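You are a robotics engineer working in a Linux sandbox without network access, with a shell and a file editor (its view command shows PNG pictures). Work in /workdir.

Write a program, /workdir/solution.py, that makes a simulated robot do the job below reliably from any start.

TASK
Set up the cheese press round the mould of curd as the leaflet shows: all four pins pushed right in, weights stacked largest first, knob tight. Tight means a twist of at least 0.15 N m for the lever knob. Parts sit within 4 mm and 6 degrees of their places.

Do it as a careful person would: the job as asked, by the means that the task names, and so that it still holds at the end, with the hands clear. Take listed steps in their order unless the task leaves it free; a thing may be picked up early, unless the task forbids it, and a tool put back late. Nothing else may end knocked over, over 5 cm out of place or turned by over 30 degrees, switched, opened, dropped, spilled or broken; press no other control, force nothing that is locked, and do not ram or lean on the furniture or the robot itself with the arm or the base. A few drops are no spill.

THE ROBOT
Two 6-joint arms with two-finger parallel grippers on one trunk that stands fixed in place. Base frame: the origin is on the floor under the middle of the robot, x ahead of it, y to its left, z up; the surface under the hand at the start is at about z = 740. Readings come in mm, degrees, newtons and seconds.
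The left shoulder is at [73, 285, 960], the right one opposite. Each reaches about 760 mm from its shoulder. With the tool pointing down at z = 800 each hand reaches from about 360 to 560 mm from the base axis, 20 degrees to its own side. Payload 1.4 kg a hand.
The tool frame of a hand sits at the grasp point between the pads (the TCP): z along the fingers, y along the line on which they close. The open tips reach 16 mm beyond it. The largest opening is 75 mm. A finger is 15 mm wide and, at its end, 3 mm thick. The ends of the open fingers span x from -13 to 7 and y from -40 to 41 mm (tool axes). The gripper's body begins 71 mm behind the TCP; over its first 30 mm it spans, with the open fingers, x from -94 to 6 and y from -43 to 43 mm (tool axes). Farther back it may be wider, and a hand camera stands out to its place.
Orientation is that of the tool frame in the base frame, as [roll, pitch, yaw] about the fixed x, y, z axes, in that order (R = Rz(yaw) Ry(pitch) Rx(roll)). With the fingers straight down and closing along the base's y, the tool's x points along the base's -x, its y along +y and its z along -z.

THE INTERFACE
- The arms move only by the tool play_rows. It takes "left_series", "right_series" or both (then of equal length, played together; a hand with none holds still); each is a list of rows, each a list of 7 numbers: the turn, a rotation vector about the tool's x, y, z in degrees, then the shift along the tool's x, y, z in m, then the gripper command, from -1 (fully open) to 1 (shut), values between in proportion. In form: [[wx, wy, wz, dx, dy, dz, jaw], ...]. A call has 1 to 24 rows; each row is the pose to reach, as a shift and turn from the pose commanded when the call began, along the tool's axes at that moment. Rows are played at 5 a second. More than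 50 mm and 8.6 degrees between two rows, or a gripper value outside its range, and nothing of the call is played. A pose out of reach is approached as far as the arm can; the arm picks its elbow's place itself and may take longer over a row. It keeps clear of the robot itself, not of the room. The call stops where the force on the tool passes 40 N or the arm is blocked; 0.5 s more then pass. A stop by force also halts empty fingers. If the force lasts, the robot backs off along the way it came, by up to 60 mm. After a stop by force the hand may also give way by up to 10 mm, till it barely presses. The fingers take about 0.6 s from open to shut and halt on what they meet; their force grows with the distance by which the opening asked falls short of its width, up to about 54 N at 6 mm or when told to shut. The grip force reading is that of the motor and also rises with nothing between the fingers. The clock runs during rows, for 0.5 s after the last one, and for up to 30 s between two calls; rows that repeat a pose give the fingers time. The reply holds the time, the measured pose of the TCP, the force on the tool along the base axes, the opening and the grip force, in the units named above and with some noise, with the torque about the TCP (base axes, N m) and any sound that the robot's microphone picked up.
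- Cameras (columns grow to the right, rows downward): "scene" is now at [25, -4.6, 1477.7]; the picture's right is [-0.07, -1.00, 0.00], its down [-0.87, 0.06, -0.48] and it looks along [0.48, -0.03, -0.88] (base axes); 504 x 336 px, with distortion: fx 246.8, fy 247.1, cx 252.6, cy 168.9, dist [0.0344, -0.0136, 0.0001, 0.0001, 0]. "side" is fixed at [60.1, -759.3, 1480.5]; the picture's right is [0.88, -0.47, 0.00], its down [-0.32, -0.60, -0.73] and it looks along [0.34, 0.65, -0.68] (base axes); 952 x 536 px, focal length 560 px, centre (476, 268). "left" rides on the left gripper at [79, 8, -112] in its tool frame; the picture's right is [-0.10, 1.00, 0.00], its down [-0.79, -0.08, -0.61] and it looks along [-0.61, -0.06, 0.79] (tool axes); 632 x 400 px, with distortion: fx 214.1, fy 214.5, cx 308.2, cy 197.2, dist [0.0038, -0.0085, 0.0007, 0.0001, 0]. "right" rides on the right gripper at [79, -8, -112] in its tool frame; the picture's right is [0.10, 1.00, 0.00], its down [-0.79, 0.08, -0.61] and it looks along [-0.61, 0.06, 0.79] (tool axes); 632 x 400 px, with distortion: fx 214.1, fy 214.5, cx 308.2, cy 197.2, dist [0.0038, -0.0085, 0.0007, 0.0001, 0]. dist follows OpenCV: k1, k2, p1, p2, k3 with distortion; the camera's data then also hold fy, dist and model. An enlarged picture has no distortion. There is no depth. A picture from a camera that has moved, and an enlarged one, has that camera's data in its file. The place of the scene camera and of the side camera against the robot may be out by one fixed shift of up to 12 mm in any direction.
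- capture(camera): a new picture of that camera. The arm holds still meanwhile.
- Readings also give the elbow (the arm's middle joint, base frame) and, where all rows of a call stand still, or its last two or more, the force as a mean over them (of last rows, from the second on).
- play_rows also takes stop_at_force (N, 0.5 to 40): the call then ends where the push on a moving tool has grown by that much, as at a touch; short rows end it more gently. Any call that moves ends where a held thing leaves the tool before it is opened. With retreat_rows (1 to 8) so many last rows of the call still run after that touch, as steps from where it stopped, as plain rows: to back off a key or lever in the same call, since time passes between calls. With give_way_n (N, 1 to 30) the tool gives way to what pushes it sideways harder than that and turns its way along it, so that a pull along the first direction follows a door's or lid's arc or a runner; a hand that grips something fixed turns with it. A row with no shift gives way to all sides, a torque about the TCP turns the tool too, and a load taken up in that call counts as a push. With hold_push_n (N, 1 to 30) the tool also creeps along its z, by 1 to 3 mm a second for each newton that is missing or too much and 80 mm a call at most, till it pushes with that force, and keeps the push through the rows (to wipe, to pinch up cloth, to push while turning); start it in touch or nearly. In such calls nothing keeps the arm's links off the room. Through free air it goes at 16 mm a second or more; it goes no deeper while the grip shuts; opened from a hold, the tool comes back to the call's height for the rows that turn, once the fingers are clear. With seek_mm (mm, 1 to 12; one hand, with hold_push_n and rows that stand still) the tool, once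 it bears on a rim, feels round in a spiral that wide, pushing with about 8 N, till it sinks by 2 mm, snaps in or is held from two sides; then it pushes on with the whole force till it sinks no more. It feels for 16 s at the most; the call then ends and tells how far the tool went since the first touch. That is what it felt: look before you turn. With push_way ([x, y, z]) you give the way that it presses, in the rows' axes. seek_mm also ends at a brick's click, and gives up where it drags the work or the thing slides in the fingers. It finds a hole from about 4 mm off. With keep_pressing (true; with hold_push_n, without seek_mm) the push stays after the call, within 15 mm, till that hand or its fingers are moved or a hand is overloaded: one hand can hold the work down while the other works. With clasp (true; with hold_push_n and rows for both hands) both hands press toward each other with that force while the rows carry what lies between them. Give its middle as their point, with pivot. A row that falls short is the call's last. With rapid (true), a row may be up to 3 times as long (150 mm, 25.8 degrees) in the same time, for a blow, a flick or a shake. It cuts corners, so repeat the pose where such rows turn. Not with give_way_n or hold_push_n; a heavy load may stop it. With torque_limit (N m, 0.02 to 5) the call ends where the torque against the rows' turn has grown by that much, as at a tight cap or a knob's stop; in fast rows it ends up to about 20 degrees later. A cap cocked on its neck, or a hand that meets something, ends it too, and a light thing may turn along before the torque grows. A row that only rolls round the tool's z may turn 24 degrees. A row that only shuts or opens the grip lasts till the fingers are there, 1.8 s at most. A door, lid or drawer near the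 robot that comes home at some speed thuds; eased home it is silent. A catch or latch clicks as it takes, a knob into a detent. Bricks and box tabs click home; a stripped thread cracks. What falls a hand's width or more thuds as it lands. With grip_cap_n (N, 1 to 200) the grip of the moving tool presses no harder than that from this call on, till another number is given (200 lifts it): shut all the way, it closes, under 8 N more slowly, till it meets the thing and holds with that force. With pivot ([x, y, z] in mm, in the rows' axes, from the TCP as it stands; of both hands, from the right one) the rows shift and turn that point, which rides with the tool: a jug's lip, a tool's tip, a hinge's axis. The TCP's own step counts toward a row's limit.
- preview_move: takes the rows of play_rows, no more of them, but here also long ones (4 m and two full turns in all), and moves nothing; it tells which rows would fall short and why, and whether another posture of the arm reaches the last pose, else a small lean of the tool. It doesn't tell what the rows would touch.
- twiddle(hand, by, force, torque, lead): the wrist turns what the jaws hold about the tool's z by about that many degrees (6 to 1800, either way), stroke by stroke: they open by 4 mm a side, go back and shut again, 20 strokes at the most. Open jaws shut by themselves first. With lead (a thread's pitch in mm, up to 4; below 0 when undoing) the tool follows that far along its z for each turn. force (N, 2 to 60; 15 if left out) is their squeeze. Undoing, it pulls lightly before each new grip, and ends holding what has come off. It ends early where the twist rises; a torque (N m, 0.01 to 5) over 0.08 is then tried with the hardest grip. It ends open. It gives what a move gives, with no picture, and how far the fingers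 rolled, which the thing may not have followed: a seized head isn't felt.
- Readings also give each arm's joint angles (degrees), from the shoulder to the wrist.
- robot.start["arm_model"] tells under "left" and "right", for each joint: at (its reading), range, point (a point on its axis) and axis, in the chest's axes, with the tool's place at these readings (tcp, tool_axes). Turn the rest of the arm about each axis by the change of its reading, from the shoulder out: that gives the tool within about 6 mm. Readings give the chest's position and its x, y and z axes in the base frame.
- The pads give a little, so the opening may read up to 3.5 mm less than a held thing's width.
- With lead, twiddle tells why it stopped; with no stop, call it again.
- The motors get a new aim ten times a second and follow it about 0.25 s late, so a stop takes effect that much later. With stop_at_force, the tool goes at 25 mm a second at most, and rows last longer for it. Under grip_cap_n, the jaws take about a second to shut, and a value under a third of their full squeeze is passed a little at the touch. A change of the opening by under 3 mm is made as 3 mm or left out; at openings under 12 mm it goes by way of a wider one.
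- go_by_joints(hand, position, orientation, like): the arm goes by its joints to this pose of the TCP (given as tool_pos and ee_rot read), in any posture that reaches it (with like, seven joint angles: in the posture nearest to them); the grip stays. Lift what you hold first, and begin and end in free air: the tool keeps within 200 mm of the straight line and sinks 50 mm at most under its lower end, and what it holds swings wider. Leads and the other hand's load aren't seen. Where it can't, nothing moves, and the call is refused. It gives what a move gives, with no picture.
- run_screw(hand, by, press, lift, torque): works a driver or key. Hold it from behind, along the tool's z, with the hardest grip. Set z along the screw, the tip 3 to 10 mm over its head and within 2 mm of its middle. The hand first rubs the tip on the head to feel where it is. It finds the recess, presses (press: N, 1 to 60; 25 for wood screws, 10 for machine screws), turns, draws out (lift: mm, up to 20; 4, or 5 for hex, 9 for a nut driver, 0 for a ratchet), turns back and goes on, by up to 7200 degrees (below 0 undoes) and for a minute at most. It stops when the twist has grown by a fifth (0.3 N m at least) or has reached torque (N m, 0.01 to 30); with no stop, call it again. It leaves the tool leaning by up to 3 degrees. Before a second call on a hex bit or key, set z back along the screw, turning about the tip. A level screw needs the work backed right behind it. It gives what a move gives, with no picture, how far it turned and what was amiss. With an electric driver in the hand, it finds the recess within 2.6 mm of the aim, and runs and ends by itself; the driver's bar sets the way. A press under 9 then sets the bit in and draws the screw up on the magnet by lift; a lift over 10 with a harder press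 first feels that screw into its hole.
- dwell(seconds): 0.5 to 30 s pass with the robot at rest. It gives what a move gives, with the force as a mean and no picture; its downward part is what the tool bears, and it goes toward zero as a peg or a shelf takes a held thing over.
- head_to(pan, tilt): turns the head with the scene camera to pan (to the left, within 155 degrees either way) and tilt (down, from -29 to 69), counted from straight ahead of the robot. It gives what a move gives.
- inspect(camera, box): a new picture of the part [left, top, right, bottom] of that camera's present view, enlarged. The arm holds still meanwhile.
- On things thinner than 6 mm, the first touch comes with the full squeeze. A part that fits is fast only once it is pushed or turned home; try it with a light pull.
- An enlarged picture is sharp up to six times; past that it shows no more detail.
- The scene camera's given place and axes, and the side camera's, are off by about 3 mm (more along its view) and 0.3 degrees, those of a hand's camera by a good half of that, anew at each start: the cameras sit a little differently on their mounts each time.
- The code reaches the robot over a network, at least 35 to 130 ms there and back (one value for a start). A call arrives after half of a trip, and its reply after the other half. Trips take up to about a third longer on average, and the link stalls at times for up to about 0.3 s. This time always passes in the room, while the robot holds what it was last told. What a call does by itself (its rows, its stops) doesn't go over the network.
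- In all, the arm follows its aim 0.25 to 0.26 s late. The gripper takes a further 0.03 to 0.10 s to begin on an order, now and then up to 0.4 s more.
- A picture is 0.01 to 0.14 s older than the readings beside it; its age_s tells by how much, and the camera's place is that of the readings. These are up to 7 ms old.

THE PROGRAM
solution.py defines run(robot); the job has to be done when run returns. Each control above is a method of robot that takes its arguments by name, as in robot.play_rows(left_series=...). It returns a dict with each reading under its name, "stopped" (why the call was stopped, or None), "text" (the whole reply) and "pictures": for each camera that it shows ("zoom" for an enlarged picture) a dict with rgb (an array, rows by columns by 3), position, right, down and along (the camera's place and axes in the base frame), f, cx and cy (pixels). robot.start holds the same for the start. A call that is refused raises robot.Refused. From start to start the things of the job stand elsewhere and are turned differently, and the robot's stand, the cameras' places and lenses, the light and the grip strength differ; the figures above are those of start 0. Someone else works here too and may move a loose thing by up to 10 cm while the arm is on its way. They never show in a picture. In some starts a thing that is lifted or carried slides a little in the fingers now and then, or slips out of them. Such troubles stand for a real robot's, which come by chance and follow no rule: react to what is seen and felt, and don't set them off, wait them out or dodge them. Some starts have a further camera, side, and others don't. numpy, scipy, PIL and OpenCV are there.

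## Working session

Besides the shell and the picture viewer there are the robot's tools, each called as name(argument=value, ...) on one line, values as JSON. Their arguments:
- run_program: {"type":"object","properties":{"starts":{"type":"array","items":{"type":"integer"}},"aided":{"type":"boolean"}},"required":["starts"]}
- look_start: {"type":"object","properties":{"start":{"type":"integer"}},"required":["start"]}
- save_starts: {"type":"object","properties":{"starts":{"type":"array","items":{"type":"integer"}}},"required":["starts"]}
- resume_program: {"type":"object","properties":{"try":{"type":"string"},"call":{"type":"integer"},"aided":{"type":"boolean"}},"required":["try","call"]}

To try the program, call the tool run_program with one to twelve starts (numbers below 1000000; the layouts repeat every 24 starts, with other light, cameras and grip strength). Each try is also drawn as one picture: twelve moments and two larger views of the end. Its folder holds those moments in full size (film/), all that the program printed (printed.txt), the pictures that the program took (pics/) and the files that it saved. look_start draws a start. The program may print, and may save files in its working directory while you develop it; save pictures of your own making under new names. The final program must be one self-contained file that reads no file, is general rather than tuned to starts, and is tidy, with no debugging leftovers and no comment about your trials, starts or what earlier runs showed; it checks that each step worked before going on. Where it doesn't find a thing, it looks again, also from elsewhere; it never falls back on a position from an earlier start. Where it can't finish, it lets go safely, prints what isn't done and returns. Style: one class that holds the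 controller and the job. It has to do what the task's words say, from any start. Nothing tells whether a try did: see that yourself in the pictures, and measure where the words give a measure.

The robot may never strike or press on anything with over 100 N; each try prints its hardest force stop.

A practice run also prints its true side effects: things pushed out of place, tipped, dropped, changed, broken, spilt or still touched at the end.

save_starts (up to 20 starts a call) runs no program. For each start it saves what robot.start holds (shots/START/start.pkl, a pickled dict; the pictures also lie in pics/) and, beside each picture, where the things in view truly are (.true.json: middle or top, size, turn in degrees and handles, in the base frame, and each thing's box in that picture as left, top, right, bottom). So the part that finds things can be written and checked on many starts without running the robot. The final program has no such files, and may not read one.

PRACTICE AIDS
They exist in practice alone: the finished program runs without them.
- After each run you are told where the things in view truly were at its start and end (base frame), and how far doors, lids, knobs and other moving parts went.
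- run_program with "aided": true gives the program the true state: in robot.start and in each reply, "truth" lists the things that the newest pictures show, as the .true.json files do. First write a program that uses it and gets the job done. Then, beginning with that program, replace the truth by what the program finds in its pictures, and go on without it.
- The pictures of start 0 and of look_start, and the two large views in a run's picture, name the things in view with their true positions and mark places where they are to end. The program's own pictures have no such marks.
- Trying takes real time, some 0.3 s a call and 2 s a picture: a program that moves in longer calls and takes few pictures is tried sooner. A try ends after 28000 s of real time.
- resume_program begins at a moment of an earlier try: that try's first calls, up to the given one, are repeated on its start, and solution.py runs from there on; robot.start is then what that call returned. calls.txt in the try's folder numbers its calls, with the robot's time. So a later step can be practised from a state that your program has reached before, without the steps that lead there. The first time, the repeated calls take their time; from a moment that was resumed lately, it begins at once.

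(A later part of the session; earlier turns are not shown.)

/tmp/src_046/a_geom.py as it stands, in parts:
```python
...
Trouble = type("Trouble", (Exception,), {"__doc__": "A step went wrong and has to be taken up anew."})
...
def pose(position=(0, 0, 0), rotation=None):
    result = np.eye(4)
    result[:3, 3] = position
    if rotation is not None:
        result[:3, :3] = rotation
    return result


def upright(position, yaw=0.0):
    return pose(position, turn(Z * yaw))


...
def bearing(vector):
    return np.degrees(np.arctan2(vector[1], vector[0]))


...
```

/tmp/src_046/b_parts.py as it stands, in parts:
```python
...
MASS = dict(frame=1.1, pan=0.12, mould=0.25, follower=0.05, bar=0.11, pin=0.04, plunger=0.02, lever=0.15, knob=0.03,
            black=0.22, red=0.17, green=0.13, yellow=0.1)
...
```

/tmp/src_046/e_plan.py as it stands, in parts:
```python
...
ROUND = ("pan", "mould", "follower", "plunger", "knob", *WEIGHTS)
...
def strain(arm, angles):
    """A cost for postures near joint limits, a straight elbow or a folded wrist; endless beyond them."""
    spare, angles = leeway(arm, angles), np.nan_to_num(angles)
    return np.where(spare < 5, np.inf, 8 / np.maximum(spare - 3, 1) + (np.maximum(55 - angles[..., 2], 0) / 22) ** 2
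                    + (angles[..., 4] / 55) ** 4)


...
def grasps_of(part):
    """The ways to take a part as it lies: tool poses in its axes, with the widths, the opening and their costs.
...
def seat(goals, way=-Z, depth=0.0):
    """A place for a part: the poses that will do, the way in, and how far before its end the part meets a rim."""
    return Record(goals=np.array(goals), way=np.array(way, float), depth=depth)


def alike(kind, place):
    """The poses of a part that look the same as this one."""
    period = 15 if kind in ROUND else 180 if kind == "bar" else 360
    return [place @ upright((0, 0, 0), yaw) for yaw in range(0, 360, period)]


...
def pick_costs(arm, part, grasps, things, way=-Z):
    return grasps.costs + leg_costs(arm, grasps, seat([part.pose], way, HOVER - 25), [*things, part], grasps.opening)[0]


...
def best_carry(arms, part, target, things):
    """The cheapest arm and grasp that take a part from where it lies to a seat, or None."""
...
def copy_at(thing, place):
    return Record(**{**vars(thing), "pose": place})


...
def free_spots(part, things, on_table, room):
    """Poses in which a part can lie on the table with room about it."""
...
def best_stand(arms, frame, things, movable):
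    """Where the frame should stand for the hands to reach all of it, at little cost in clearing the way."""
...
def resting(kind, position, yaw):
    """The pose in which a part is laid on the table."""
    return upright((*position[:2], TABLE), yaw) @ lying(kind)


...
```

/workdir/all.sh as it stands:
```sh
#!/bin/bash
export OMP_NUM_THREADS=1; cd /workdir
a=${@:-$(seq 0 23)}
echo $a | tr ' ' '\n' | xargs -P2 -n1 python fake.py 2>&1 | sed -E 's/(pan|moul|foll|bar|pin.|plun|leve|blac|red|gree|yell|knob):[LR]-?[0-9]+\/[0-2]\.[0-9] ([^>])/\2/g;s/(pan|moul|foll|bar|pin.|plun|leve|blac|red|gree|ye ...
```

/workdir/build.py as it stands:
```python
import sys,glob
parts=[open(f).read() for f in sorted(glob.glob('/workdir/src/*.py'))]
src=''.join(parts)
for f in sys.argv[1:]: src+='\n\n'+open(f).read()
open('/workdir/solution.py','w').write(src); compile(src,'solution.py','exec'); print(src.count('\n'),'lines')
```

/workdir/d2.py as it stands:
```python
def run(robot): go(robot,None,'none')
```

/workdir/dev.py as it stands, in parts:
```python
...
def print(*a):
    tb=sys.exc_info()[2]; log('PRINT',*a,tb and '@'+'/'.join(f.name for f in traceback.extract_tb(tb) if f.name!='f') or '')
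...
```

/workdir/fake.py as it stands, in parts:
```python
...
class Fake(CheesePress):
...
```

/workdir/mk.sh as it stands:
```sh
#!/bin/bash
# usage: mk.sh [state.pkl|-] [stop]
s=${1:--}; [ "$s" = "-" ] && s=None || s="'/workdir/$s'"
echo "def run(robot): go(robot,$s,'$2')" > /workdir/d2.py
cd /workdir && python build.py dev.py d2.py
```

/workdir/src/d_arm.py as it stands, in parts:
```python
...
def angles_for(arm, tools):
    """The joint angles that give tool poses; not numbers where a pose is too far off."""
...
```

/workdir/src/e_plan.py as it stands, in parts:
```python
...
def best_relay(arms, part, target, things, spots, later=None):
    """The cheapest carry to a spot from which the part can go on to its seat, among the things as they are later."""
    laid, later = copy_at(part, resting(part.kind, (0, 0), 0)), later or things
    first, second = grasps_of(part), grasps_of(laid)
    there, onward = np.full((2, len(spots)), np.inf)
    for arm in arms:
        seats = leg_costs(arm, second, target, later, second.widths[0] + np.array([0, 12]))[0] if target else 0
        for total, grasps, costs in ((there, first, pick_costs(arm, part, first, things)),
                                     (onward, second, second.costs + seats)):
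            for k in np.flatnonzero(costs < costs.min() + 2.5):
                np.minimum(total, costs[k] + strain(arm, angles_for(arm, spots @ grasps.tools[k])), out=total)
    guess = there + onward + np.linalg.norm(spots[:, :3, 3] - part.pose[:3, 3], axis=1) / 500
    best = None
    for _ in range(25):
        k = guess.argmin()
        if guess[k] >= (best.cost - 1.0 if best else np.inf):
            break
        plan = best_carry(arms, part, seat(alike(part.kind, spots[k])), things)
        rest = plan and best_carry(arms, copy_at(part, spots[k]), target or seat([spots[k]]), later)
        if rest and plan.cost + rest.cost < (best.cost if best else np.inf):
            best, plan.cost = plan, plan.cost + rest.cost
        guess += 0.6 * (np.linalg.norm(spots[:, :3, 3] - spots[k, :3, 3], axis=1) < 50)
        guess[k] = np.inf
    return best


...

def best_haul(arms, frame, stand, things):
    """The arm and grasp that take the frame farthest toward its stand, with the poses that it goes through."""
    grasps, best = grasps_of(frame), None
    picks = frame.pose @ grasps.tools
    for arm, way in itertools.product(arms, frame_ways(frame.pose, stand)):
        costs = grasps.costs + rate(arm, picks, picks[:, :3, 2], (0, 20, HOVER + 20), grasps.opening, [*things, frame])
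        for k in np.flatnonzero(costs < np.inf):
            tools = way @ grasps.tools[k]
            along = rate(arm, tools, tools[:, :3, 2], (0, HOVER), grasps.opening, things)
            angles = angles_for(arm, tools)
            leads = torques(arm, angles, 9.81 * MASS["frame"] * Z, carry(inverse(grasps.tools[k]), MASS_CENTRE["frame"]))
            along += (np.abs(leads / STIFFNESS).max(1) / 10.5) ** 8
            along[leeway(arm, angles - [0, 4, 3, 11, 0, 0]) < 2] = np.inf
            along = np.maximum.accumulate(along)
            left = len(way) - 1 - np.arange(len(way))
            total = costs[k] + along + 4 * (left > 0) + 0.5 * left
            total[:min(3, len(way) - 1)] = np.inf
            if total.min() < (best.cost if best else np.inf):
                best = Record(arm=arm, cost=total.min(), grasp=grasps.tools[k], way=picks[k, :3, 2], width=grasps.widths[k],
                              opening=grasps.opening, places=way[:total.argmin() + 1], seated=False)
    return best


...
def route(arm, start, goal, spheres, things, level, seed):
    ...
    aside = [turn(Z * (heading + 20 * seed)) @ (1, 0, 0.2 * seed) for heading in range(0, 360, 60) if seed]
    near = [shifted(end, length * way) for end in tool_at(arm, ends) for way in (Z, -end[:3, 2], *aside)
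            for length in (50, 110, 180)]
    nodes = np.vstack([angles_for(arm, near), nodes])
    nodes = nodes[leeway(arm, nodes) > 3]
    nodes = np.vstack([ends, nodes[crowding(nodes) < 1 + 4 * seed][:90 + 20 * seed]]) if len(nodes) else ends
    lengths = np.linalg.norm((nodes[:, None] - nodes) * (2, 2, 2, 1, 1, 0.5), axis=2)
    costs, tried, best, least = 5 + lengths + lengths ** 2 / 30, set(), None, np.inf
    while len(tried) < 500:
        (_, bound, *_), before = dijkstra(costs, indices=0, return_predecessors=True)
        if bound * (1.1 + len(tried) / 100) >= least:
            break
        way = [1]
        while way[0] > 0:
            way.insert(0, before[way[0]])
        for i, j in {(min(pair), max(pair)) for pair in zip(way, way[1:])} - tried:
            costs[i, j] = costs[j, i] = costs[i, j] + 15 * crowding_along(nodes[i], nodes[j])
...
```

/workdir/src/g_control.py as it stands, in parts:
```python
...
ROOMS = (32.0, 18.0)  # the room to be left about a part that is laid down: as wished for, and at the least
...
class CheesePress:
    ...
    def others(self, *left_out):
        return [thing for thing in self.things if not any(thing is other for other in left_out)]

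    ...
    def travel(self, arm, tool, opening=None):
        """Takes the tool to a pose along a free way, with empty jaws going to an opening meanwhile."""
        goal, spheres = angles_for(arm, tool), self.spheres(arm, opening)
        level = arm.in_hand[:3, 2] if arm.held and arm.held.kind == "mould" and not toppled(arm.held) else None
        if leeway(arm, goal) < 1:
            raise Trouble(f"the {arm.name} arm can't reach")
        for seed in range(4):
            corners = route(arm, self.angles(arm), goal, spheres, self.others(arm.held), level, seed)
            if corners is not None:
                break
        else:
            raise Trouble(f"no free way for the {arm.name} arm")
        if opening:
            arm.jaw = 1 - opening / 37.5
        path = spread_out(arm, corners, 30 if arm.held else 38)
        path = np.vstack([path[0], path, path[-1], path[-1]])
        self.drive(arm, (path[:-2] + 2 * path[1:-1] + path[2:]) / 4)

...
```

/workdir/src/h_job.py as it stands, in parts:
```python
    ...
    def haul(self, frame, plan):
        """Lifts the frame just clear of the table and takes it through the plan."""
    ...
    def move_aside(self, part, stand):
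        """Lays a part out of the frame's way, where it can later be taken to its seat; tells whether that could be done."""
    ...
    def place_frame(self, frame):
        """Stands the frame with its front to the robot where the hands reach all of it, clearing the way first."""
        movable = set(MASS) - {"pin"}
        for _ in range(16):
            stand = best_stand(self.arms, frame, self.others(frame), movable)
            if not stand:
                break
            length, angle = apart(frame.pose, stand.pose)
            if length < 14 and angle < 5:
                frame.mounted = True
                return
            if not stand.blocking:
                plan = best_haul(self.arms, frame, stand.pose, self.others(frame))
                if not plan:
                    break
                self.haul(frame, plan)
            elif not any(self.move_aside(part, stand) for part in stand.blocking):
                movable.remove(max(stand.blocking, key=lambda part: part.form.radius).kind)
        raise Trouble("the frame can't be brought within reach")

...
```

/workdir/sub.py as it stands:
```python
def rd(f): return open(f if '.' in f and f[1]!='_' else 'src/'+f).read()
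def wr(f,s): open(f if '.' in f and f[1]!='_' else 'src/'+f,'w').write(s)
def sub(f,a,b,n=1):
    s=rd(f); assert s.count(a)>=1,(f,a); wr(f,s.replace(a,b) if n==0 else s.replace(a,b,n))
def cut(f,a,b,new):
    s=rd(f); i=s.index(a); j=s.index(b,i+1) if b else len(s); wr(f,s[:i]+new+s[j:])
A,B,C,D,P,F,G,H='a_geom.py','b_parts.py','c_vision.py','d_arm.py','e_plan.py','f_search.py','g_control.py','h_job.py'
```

```bash
cd /workdir; export OMP_NUM_THREADS=1; cat > e.py <<'E'
from sub import *
sub(P,"len(tried) < 500:","len(tried) < 500 + 300 * seed:")
sub(G,"for seed in range(4):","for seed in range(5):")
sub(P,"def best_haul(",'''def screened(arms, part, things, screen):
    """Whether a further thing would make a part much harder to pick up."""
    grasps = grasps_of(part)
    free, behind = [min(pick_costs(arm, part, grasps, around).min() for arm in arms) for around in (things, [*things, screen])]
    return behind > free + 1.5


def best_haul(''')
cut(H,"            if not stand.blocking:\n","        raise Trouble(\"the frame can't be brought",
'''            blocking = stand.blocking or [
                part for part in self.parts.values() if part.kind in movable and part is not frame
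                and screened(self.arms, part, self.others(part, frame), copy_at(frame, stand.pose))]
            if not blocking:
                plan = best_haul(self.arms, frame, stand.pose, self.others(frame))
                if not plan:
                    break
                self.haul(frame, plan)
            elif not any(self.move_aside(part, stand) for part in blocking):
                movable.remove(max(blocking, key=lambda part: part.form.radius).kind)
''')
E
python e.py; ./all.sh > /tmp/all_0.txt; cut -c1-250 /tmp/all_0.txt;  BX=-19 ./all.sh 20 11
```

```text
0 bar:L40/4.2 pin0:R0/3.4 >(300,-240,-59) pin1:R0/3.3 >(360,-510,0) leve:L45/4.0 pin2:R0/3.4 >(330,-210,-59) red:R35/1.6 stroke r14/40 | 10s cpu, 664s sim
1 bar:R20/4.3 >(300,-570,59) fram:R50/9.5 >(475,-59,-158) bar:R35/2.4 pin0:R-10/4.9 >(390,60,-59) pin1:R0/3.8 >(390,60,-29) leve:L15/5.4 >(360,120,-149) leve:R30/3.6 pin2:R0/4.9 >(390,60,-29) pin3:R0/3.8 >(390,60,-29) gree:R30/1.5 stroke r16/40 | 32s
2 bar:R20/4.7 >(390,-570,-150) fram:L50/1.1 >(490,-60,-119) bar:R35/3.0 pin0:R0/3.3 >(360,60,-29) pin1:R0/3.4 >(390,-450,-90) leve:R30/4.2 pin2:R0/3.4 >(360,-240,-59) pin3:R5/3.3 >(360,-240,-59) gree:R30/1.6 stroke r15/40 | 18s cpu, 775s sim
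3 bar:R20/4.1 >(420,-600,-150) fram:R50/2.3 >(459,-45,-119) bar:R35/2.4 pin0:R0/3.3 >(360,-240,-59) pin1:R5/3.0 >(360,-240,-59) leve:R30/3.9 pin2:R15/3.0 >(300,-240,-59) red:R30/1.5 stroke r16/40 | 13s cpu, 743s sim
4 bar:R20/4.6 >(390,-600,59) fram:R50/2.3 >(504,-120,-119) bar:R35/2.9 pin0:R20/2.8 >(390,-30,0) leve:R30/4.2 pin2:R15/3.2 >(360,-60,-29) red:R45/1.9 stroke r15/40 | 14s cpu, 713s sim
5 bar:R20/4.6 >(360,-540,59) fram:L50/1.3 >(445,-15,-110) bar:R35/2.8 pin0:R20/3.2 >(360,150,29) pin1:R15/2.8 >(480,-330,29) leve:R30/4.0 pin2:R-5/3.8 >(300,-210,-90) red:R50/3.0 stroke r15/40 | 12s cpu, 719s sim
6 bar:R15/4.6 >(390,-570,59) fram:R50/9.7 >(490,-90,-166) fram:L50/2.4 >(489,-90,-119) bar:R35/2.7 pin0:R10/3.8 >(360,-30,0) pin1:R10/2.9 >(450,-390,29) leve:R30/4.0 pin2:R10/3.0 >(300,-210,-59) pin3:R15/3.0 >(450,-390,29) gree:R30/1.5 stroke r16/40 
7 bar:L20/3.7 >(300,630,59) fram:L50/2.5 >(444,300,-119) bar:L30/2.0 pin0:R0/3.3 >(420,-60,-29) pin1:R0/3.2 >(420,-60,-29) leve:L20/3.3 pin2:R0/3.4 >(420,-60,-29) pin3:R0/3.3 >(420,-60,-29) gree:L30/1.6 knob:R50/3.1 stroke l16/40 | 31s cpu, 751s sim
8 bar:L35/5.2 >(510,690,29) fram:L50/1.2 >(429,165,-80) bar:L35/2.9 pin0:R0/3.3 >(390,-120,-59) pin1:R0/3.2 >(390,-120,-59) pin2:R0/3.4 >(390,-120,-59) pin3:R0/3.4 >(390,-150,-59) gree:R45/1.9 stroke l14/40 | 31s cpu, 752s sim
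9 bar:R20/4.4 >(420,-570,59) fram:L50/1.2 >(445,-29,-110) bar:R35/2.6 pin0:R-10/4.0 >(330,-270,-59) pin1:R0/3.6 >(330,-420,-90) leve:R30/3.9 pin2:R0/3.5 >(300,-240,-59) red:R30/1.5 stroke r16/40 | 17s cpu, 722s sim
10 bar:L15/4.4 >(270,660,90) fram:L50/1.4 >(415,195,-70) bar:L25/1.9 pin0:L0/3.4 >(240,-60,-90) pin1:L0/3.3 >(240,-90,-90) pin2:R0/3.5 >(360,-180,-29) pin3:R5/3.5 >(360,-180,-29) gree:R50/2.2 stroke l13/40 | 23s cpu, 740s sim
11 blac:R20/2.8 >(480,-390,0) fram:L50/1.2 >(475,-15,-119) bar:R40/2.9 pin0:R0/3.5 >(390,-210,-29) pin1:R0/3.5 >(390,-210,-29) leve:R30/4.6 pin2:R0/3.6 >(390,-210,-29) pin3:R0/3.5 >(390,-210,-29) gree:R35/1.7 stroke r15/40 | 22s cpu, 764s sim
12 fram:R50/2.4 >(460,-14,-80) bar:L35/2.5 pin0:R-10/3.8 >(300,-210,-59) pin1:R0/3.4 >(330,-480,-90) pin2:R0/3.7 >(330,-480,-90) red:R35/1.6 stroke r13/40 | 11s cpu, 672s sim
13 bar:R25/4.0 >(420,-570,-29) fram:L50/1.3 >(459,-29,-119) bar:R35/2.3 pin0:R0/3.9 >(390,-270,-59) pin1:R0/3.4 >(330,-480,29) leve:L15/5.7 >(300,90,-90) leve:R30/3.7 pin2:R0/3.6 >(360,-210,-29) pin3:R0/3.7 >(420,-330,-59) gree:R30/1.5 stroke r16/40 
14 bar:R20/5.1 >(420,-450,-120) blac:R25/2.8 >(570,-330,-120) fram:L50/1.4 >(460,0,-119) bar:R35/3.2 pin0:R10/3.7 >(360,120,29) pin1:R15/3.0 >(450,-330,-29) leve:R30/4.2 pin2:R5/3.4 >(270,-270,-90) red:R40/1.7 stroke r16/40 | 30s cpu, 757s sim
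15 bar:R45/8.9 >(510,-630,-150) leve:R15/6.0 >(420,-570,59) blac:R20/2.8 >(510,-330,-149) fram:R50/9.4 >(490,-90,-167) fram:L50/2.4 >(489,-90,-120) bar:R40/5.1 pin0:R15/3.0 >(360,-270,-59) leve:R30/4.2 pin2:R5/3.3 >(360,-270,-59) red:R45/2.0 stroke r
16 bar:R20/4.4 >(420,-600,150) fram:R50/2.3 >(504,-120,-119) bar:R35/2.6 pin0:R20/2.8 >(420,30,0) leve:R30/4.1 pin2:R20/3.0 >(390,-30,0) red:R35/1.6 stroke r15/40 | 14s cpu, 697s sim
17 bar:L30/4.8 >(420,690,0) fram:L50/2.4 >(490,269,-119) bar:L35/2.8 pin0:R5/2.9 >(390,0,0) pin1:R10/2.8 >(390,0,0) leve:L-15/4.7 pin2:R15/2.9 >(420,0,0) pin3:R15/3.1 >(360,-30,0) gree:L50/2.3 stroke l15/40 | 26s cpu, 748s sim
18 bar:R20/4.7 >(420,-600,59) blac:R25/2.9 >(420,90,-45) fram:L70/1.9 >(490,-135,-109) bar:R35/2.8 pin0:R10/3.1 >(390,-540,-29) pin1:R15/2.7 >(450,-480,0) leve:R30/4.2 pin2:R15/3.0 >(360,-60,-29) red:R30/1.6 stroke r16/40 | 27s cpu, 753s sim
19 bar:R20/4.1 >(420,-600,0) fram:R50/2.3 >(490,-90,-119) bar:R35/2.4 pin0:R20/2.7 >(390,30,0) pin1:R5/3.0 >(330,-570,0) leve:R30/4.0 pin2:R10/3.1 >(300,-240,-59) pin3:R15/3.1 >(450,-420,0) gree:R30/1.6 stroke r16/40 | 12s cpu, 746s sim
20 bar:L20/3.7 >(390,630,29) fram:L50/2.5 >(474,314,-119) pan:L50/4.7 pin0:L15/2.7 >(390,30,-29) pin1:L15/2.7 >(390,30,-29) leve:L25/4.1 pin2:R15/3.0 >(390,30,-29) pin3:L20/3.2 yell:L35/1.7 stroke l16/40 | 39s cpu, 683s sim
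21 bar:R20/3.8 >(480,-540,-29) fram:L60/2.2 >(460,-60,-119) bar:R35/2.1 pin0:R5/3.4 >(360,60,0) pin1:R10/2.9 >(420,-480,-59) leve:R30/3.8 pin2:R10/3.1 >(300,-240,-59) red:R30/1.5 stroke r16/40 | 14s cpu, 729s sim
22 bar:L40/5.9 >(570,630,29) fram:L50/2.4 >(490,270,-119) bar:L40/3.3 pin0:R5/3.2 >(450,-180,-59) pin1:R5/3.1 >(450,-180,-59) leve:L-15/4.7 pin2:R5/3.3 >(450,-180,-59) pin3:L10/3.1 >(420,60,-59) red:R50/3.3 stroke l15/40 | 36s cpu, 757s sim
23 bar:R40/9.9 >(450,-210,150) fram:L50/11.6 >(445,299,161) fram:L30/2.9 >(444,300,-119) bar:L45/5.6 >(360,600,-90) pin0:R0/3.4 >(360,-180,-29) pin1:R0/3.3 >(360,-180,-29) leve:L20/3.2 pin2:R0/3.4 >(390,-150,-29) pin3:L5/3.1 >(240,0,-90) gree:L40/1.7
11 bar:L20/3.7 >(510,510,29) blac:R25/2.7 >(480,-390,29) fram:L50/1.5 >(400,45,-79) bar:L30/1.9 pin0:R0/3.5 >(390,-210,-59) pin1:R0/3.3 >(390,-210,59) pin2:R0/3.6 >(390,-210,-59) pin3:R0/3.3 >(390,-240,59) gree:R35/1.7 stroke r14/40 | 27s cpu, 775s sim
20 bar:L20/4.0 >(390,630,29) fram:L50/2.4 >(475,329,-120) FAIL no hand can take the pan to its place @mount/carry_plan/doubt | 21s cpu, 51s sim
```

```bash
cd /workdir; export OMP_NUM_THREADS=1; cat > t57.py <<'E'
from fake import *
import fake
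j=Fake(sys.argv[1]); part=j.parts[sys.argv[2]]; frame=j.parts['frame']
stand=best_stand(j.arms,frame,j.others(frame),set(MASS)-{'pin'}); print(stand.pose[:3,3],[t.kind for t in stand.blocking])
g=grasps_of(part)
for th in (j.others(part,frame),j.others(part),j.others(part,frame)+[copy_at(frame,stand.pose)]): print([pick_costs(a,part,g,th).min() for a in j.arms])
print(j.move_aside(part,stand),j.out)
E
BX=0 python t57.py 20 pan; BX=-19 python t57.py 20 pan
```

```text
[475. 315. 740.] ['bar']
[np.float64(1.5680785095953726), np.float64(inf)]
[np.float64(1.5680785095953726), np.float64(inf)]
[np.float64(4.152143509252733), np.float64(inf)]
False []
[475. 330. 740.] ['bar']
[np.float64(2.6252377219999445), np.float64(inf)]
[np.float64(2.6252377219999445), np.float64(inf)]
[np.float64(inf), np.float64(inf)]
False []
```

```bash
cd /workdir; export OMP_NUM_THREADS=1; cat >> t57.py <<'E'
print(bearing(part.pose[:,0])); there=copy_at(frame,stand.pose)
j.move_aside(j.parts['bar'],stand)
taken=[*j.others(part),there,*[copy_at(frame,p) for p in stand.way[::3]]]
for room in ROOMS:
    spots=free_spots(part,taken,j.on_table,room); print(room,spots[:,:2,3].astype(int).tolist())
    for s in spots:
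        p=best_carry(j.arms,part,seat(alike('pan',s)),j.others(part))
        if p: print(s[:2,3],p.cost)
print([(t.kind,t.pose[:2,3].round().tolist()) for t in j.things])
E
BX=0 python t57.py 20 pan
```

```text
[475. 315. 740.] ['bar']
[np.float64(1.5680785095953726), np.float64(inf)]
[np.float64(1.5680785095953726), np.float64(inf)]
[np.float64(4.152143509252733), np.float64(inf)]
False []
-174.0
32.0 [[360, -390], [360, -360], [360, -330], [360, -300], [390, -390], [390, -360], [390, -330], [420, -390], [420, -360], [420, -330], [450, -390], [450, -360], [450, -330], [480, -390], [480, -360], [480, -330], [480, -300], [510, -390], [510, -360], [510, -330], [510, -300], [510, -270], [540, -390], [540, -360], [540, -330], [540, -300], [540, -270], [540, -240], [540, -210], [570, -390], [570, -360], [570, -330], [570, -300], [570, -270], [570, -240], [570, -210], [570, -180], [600, -390], [600, -360], [600, -330], [600, -300], [600, -270], [600, -240], [600, -210], [600, -180]]
[ 360. -330.] 4.179775803949246
[ 360. -300.] 2.262731373433904
[ 540. -210.] 4.971645355214529
[ 570. -180.] 4.91203511455785
18.0 [[360, -390], [360, -360], [360, -330], [360, -300], [390, -390], [390, -360], [390, -330], [390, -300], [420, -390], [420, -360], [420, -330], [450, -390], [450, -360], [450, -330], [450, -300], [480, -390], [480, -360], [480, -330], [480, -300], [510, -390], [510, -360], [510, -330], [510, -300], [510, -270], [510, -240], [540, -390], [540, -360], [540, -330], [540, -300], [540, -270], [540, -240], [540, -210], [540, -180], [540, -150], [570, -390], [570, -360], [570, -330], [570, -300], [570, -270], [570, -240], [570, -210], [570, -180], [570, -150], [600, -390], [600, -360], [600, -330], [600, -300], [600, -270], [600, -240], [600, -210], [600, -180]]
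[ 360. -330.] 4.179775803949246
[ 360. -300.] 2.262731373433904
[ 390. -300.] 3.034986266002782
[ 510. -240.] 5.624289427217948
[ 540. -210.] 4.971645355214529
[ 540. -180.] 2.6092005875615607
[ 540. -150.] 2.2355600831388465
[ 570. -180.] 4.91203511455785
[ 570. -150.] 3.268081237720711
[('frame', [510.0, 180.0]), ('pan', [707.0, 479.0]), ('mould', [395.0, 493.0]), ('follower', [568.0, 623.0]), ('bar', [390.0, 630.0]), ('plunger', [646.0, 346.0]), ('lever', [293.0, 283.0]), ('pin', [355.0, -20.0]), ('pin', [357.0, -62.0]), ('pin', [360.0, -103.0]), ('pin', [363.0, -145.0]), ('black', [463.0, -35.0]), ('red', [623.0, -56.0]), ('green', [539.0, -43.0]), ('yellow', [446.0, -126.0]), ('knob', [423.0, -209.0]), ('robot', [0.0, 0.0]), ('rack', [359.0, -82.0]), ('leaflet', [735.0, 180.0])]
```

```bash
cd /workdir; export OMP_NUM_THREADS=1; cat > e.py <<'E'
from sub import *
cut(P,"        for total, grasps, costs in ((there, first","    guess = there + onward",
'''        swung = [upright(spot[:3, 3], bearing(part.pose[:, 0]) + bearing(spot[:3, 3] - arm.base)
                         - bearing(part.pose[:3, 3] - arm.base)) for spot in spots] if part.kind in ROUND else spots
        for total, places, grasps, costs in ((there, swung, first, pick_costs(arm, part, first, things)),
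                                             (onward, spots, second, second.costs + seats)):
            for k in np.flatnonzero(costs < costs.min() + 2.5):
                np.minimum(total, costs[k] + strain(arm, angles_for(arm, places @ grasps.tools[k])), out=total)
''')
sub(P,"    laid, later = copy_at(part, resting(","    if not len(spots):\n        return None\n    laid, later = copy_at(part, resting(")
E
python e.py; for b in 0 -19; do BX=$b python fake.py 20; done
```

```text
20 bar:L20/3.7 >(390,630,29) pan:L50/3.2 >(360,-300,105) fram:L50/2.5 >(474,314,-119) pan:L50/2.1 moul:L25/1.0 foll:L40/1.4 bar:L30/2.0 pin0:L15/2.7 >(390,30,-29) pin0:L25/1.3 pin1:L15/2.7 >(390,30,-29) pin1:L25/1.2 plun:L45/1.6 leve:L25/4.1 pin2:R15/3.0 >(390,30,-29) pin2:L30/1.5 pin3:L20/3.2 blac:L30/1.4 red:L50/2.6 gree:L40/1.7 yell:L35/1.7 knob:L45/1.5 stroke l16/40 | 28s cpu, 715s sim
20 bar:L20/4.0 >(390,630,29) pan:L50/4.5 >(360,-300,105) fram:L50/2.4 >(475,329,-120) pan:L50/2.4 moul:L25/1.0 foll:L45/1.6 bar:L30/2.3 pin0:L15/2.7 >(390,30,-29) pin0:L25/1.3 pin1:L15/2.7 >(390,30,-29) pin1:L25/1.2 plun:L50/2.0 leve:L30/4.7 pin2:R15/3.0 >(390,30,-29) pin2:L30/1.5 pin3:L20/4.2 blac:L35/1.4 red:L50/3.8 gree:L40/1.8 yell:L35/1.7 knob:L50/1.6 stroke l15/40 | 23s cpu, 716s sim
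```

```bash
cd /workdir; ./mk.sh - follower
```

```text
2313 lines
```

run_program(starts=[140], aided=true)

```text
start 140: the program ran to its end; ended at 219 s after 98 calls; force stops 0; side effects: none; picture: runs/047_start140/film.png
truly, at the start (base frame, mm): press frame middle [510.0, 180.0, 850.0], turned -90.0 degrees; whey pan middle [707.0, 479.0, 750.0], turned -174.0 degrees; cheese mould middle [395.0, 493.0, 775.0], turned 151.0 degrees; follower disc middle [568.0, 623.0, 761.0], turned -23.0 degrees; guide bar middle [369.0, 256.0, 749.0], turned -80.0 degrees; plunger rod middle [646.0, 346.0, 777.0], turned -76.0 degrees; press lever middle [292.0, 283.0, 781.0], turned -90.0 degrees; steel pin middle [355.0, -20.0, 749.0], turned -86.0 degrees; steel pin middle [357.0, -62.0, 749.0], turned -86.0 degrees; steel pin middle [360.0, -102.0, 749.0], turned -86.0 degrees; steel pin middle [363.0, -144.0, 749.0], turned -86.0 degrees; black weight middle [463.0, -35.0, 746.0], turned -100.0 degrees; red weight middle [623.0, -56.0, 746.0], turned -47.0 degrees; green weight middle [539.0, -43.0, 746.0], turned -82.0 degrees; yellow weight middle [446.0, -126.0, 746.0], turned -66.0 degrees; lever knob middle [423.0, -209.0, 754.0], turned -71.0 degrees
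truly, at the end (base frame, mm): press frame middle [474.0, 331.0, 850.0], turned -120.0 degrees; whey pan middle [491.0, 357.0, 780.0], turned 178.0 degrees; cheese mould middle [491.0, 357.0, 809.0], turned 163.0 degrees; follower disc middle [568.0, 623.0, 761.0], turned -23.0 degrees; guide bar middle [391.0, 632.0, 749.0], turned 30.0 degrees; plunger rod middle [646.0, 346.0, 777.0], turned -76.0 degrees; press lever middle [292.0, 283.0, 781.0], turned -90.0 degrees; steel pin middle [355.0, -20.0, 749.0], turned -86.0 degrees; steel pin middle [357.0, -62.0, 749.0], turned -86.0 degrees; steel pin middle [360.0, -102.0, 749.0], turned -86.0 degrees; steel pin middle [363.0, -144.0, 749.0], turned -86.0 degrees; black weight middle [463.0, -35.0, 746.0], turned -100.0 degrees; red weight middle [623.0, -56.0, 746.0], turned -47.0 degrees; green weight middle [539.0, -43.0, 746.0], turned -82.0 degrees; yellow weight middle [446.0, -126.0, 746.0], turned -66.0 degrees; lever knob middle [423.0, -209.0, 754.0], turned -71.0 degrees
```

```bash
cd /workdir; cut -c1-200 runs/047_start140/log.txt; cat ov.sh; ./mk.sh - none
```

```text
[0 0] wall 06:56:50 cpus 2 /workdir/runs/047_start140
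[1 4] travel left [ 60. 560. 980.] miss [-1.3  0.5 -6.5] m 0.00
[2 9] travel right [  60. -560.  980.] miss [-1.5 -1.1 -0.9] m 0.00
[7 25] WORLD frame(510,179,-90) lever(291,283,-90) bar(367,255,-80) pan(704,476,-0) mould(394,491,-0) follower(567,621,-0) black(461,-37,0) red(622,-58,-0) green(538,-44,-0) yellow(445,-127,0) plunger
[7 25] ==== state frame t 10.0
[9 58] travel left [367. 258. 816.] miss [ 3.7 -1.5  8.4] m 0.00
[10 60] look l hand [-1.3 -4.   3.5] [-0.9 -5.6  1.1] focus [0.2 0.8 0. ] [0.  0.  0.1] fram:468/0.73 bar:281/0.84
[12 65] look l hand [-0.1  1.2  0.5] [ 0.  -0.1  0. ] focus [-0.   0.3  0. ] [ 0.   0.  -0.1] fram:371/0.73 bar:328/0.84
[14 70] gripped bar left opening 49.3 width 50 cost 3.8 tilt 20 q [ -4.  30. 107.  44. -19.  76.]
[16 76] look l hand [1.2 0.1 2.1] [-0.  -0.3  0.1] held [-0.  -0.3  1.3] [-0.3  0.4  0.1] fram:441/0.73 bar:360/0.77
[17 84] travel left [387. 628. 792.] miss [-3.1 -1.8 -3.6] m 0.11
[18 86] look l hand [-0.2 -2.7 -1.6] [-0.9 -0.4 -0. ] held [-1.1 -0.3  0.6] [ 0.4 -0.3 -0.1] fram:0/0.00 bar:356/0.80
[24 114] travel left [669. 521. 821.] miss [ -7.3  -1.9 -18.2] m 0.00
[25 116] look l hand [ 4.6  1.3 19.8] [ 0.5 -2.1  0.1] focus [1.8 0.6 0. ] [0.  0.  1.1] fram:0/0.00 pan:272/0.65
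[27 121] PRINT RELOOK ['206/0.05', '206/0.05', '255/0.59']
[27 121] look l hand [ -9.6  -5.3 -14. ] [-0.6  2.   0.9] focus [ 3.4 -0.7  0. ] [ 0.   0.  -0.2] fram:0/0.00 pan:340/0.58
[31 135] gripped pan left opening 1.0 width 3 cost 4.9 tilt 50 q [17. 80. 23. 33. 10. -7.]
[33 140] look l hand [-1.7  5.1  6.3] [ 0.1 -0.4  1.4] held [ 1.5 -0.6 -0.9] [1.  0.8 1.3] fram:0/0.00 pan:327/0.64
[35 155] travel left [ 365. -225.  796.] miss [3.5 1.1 2.2] m 0.11
[36 157] look l hand [ 7.2 -1.9  2.2] [ 0.5 -1.1 -1.8] held [0.4 0.4 0.2] [ 0.3 -0.3 -0.1] fram:0/0.00 pan:343/0.68
[42 184] travel left [458. 125. 905.] miss [-1.9  1.  -8.3] m 0.00
[43 187] look l hand [ 8.2 -2.7 10. ] [-0.4 -1.3 -0.1] focus [-0.8 -2.2  0. ] [0.  0.  1.1] fram:799/0.67
[46 194] look l hand [1.6 0.4 0.4] [-0.1 -0.2 -0.1] focus [-0.1  0.4  0. ] [ 0.   0.  -0.1] fram:869/0.69
[48 200] gripped frame left opening 23.8 width 24 cost 2.3 tilt 50 q [-26.  27.  95.  16.  20. -16.]
[55 225] look l hand [5.  0.3 5.6] [-0.  -1.3 -0.2] focus [ 5.  -0.3  0. ] [0.  0.  0.1] fram:824/0.75
[55 225] HAULED [472.7 330.5] -119.72419540031953 wanted [475. 330.] -119.99999999999997
[55 225] WORLD frame(473,331,-120) lever(292,284,-90) bar(390,630,30) pan(331,-269,-75) mould(393,491,0) follower(569,622,0) black(461,-37,0) red(622,-58,0) green(538,-45,-0) yellow(445,-126,-0) plung
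[55 225] ==== state pan t 140.6
[56 231] travel left [ 365. -223.  822.] miss [ 0.5 -3.1  2.6] m 0.00
[57 233] look l hand [ 1.6 -0.  -1.9] [ 0.5 -0.5 -0.3] focus [ 4.3 -2.1  0. ] [ 0.   0.  -0.8] fram:0/0.00 pan:418/0.57
[59 238] look l hand [ 0.7  1.1 -0.6] [0.1 0.  0.1] focus [-0.1 -0.8  0. ] [ 0.  0. -1.] fram:0/0.00 pan:408/0.57
[62 246] gripped pan left opening 1.1 width 3 cost 1.5 tilt 45 q [-59.  65.  50.  25.   9.  -8.]
[64 252] look l hand [1.4 0.9 2.1] [ 0.  -0.2  0.1] held [ 1.  -0.9 -0.8] [1.  0.7 0.7] fram:0/0.00 pan:371/0.70
[66 266] travel left [453. 403. 828.] miss [-0.2  4.2  3.4] m 0.16
[67 269] look l hand [4.9 0.1 3.2] [-0.4 -0.8 -0.3] held [-0.5 -0.1 -0.1] [-0.6 -0.3  0.1] focus [ 0.4 -2.2  0. ] [ 0.   0.  -0.4] fram:308/0.75 pan:371/0.66
[70 276] look l hand [ 0.5 -0.1  1.1] [-0.1 -0.1 -0. ] held [ 0.2  0.2 -0. ] [ 0.2 -0.  -0. ] fram:252/0.71 pan:825/0.59
[72 286]    gate short 9.2 lat [0.1 0.5] F [ 0.2 -0.7  2.1] rot [ 0.1 -0.1  0.3]
[73 289]    plunged depth 6.4 short -1.1 lat [1.2 0.8] F [ 1.3 -1.1  1.7] rot [ 0.3 -0.   0.3]
[74 292]  fed short -2.1 lat [ 0.1 -1.3] F [-8.3 -2.   4. ] rot [-0.1 -0.1 -0. ]
[78 300] look l hand [2.5 0.4 3.9] [-0.  -0.6 -0. ] focus [ 1.3  0.5 -0.2] [ 0.  -0.1  0. ] TRUE [(array([-31. ,   1.7,  40. ]), 0)] est [-30.7   1.1  39.8] fram:330/0.77 pan:435/0.56
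[78 300] SEATED pan True short -0.2
[78 300] ==== state mould t 186.7
[79 303] travel left [369. 523. 862.] miss [3.9 2.1 5.8] m 0.00
[80 304] look l hand [ 3.6 -0.1 -1.8] [-0.2 -0.6 -0.2] focus [-0.4  1.1  0. ] [ 0.  0. -0.] fram:490/0.65 moul:302/0.69
[82 309] look l hand [ 0.5 -0.1 -0.5] [-0.1 -0.2 -0.1] focus [-0.2  0.1  0. ] [ 0.   0.  -0.2] fram:485/0.61 moul:317/0.69
[84 315] gripped mould left opening 3.5 width 3 cost 1.0 tilt 25 q [ 34.  28. 100.  33.  -1.   5.]
[86 321] look l hand [1.5 0.1 2.1] [-0.1 -0.4 -0. ] held [ 0.3 -0.6 -1.2] [ 1.4  0.1 -0. ] fram:429/0.62 moul:300/0.78
[87 326] travel left [457. 382. 870.] miss [ 2.7 -2.6 -0.9] m 0.24
[88 329] look l hand [ 1.2 -0.2  0. ] [-0.2 -0.1 -0.1] held [-0.1 -0.1  0.1] [ 0.  -0.1 -0.1] focus [-0.7 -0.   0. ] [0.  0.  0.1] fram:285/0.62 moul:300/0.73
[91 337] look l hand [ 0.7  0.5 -0.7] [-0.1 -0.1  0. ] held [-0.1  0.1 -0.3] [ 0.1 -0.3  0. ] fram:356/0.64 moul:507/0.74
[92 341]    gate short 8.5 lat [ 0.2 -0.1] F [ 0.9 -1.   1.5] rot [-0. -0. -0.]
[93 345]    plunged depth 5 short -0.0 lat [ 0.7 -0.8] F [ 0.8 -1.2  1.5] rot [ 0.  -0.1  0. ]
[94 347]  fed short -0.5 lat [ 0.7 -0.8] F [0.2 1.3 3.5] rot [ 0.  -0.1  0. ]
[98 355] look l hand [ 0.7 -0.2  3.3] [-0.  -0.4 -0.1] focus [ 0.4  0.7 -0.3] [ 0.1 -0.  -0. ] TRUE [(array([-31. ,   1.7,  69. ]), 0)] est [-31.2   1.5  68.7] fram:416/0.71 moul:320/0.76
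[98 355] SEATED mould True short -0.3
[98 355] ==== state follower t 218.6
[98 355] RSS 271 cpu 47 t 218.6
#!/bin/bash
for d in runs/$1_*; do echo "## $d"; grep -E "PRINT|STOPPED|SOUND|HAULED|SEATED .* False|Trouble|Error|RSS|DEVERR|FOUND" $d/log.txt | sed -e 's/array//g' -e 's/  */ /g' -e 's/\[ /[/g' -e 's/ \]/]/g' -e 's/; the commanded pose.*//' -e 's/@persist.persist\?//' | grep -v "torque grew" | cut -c1-${W:-170}; done
2313 lines
```

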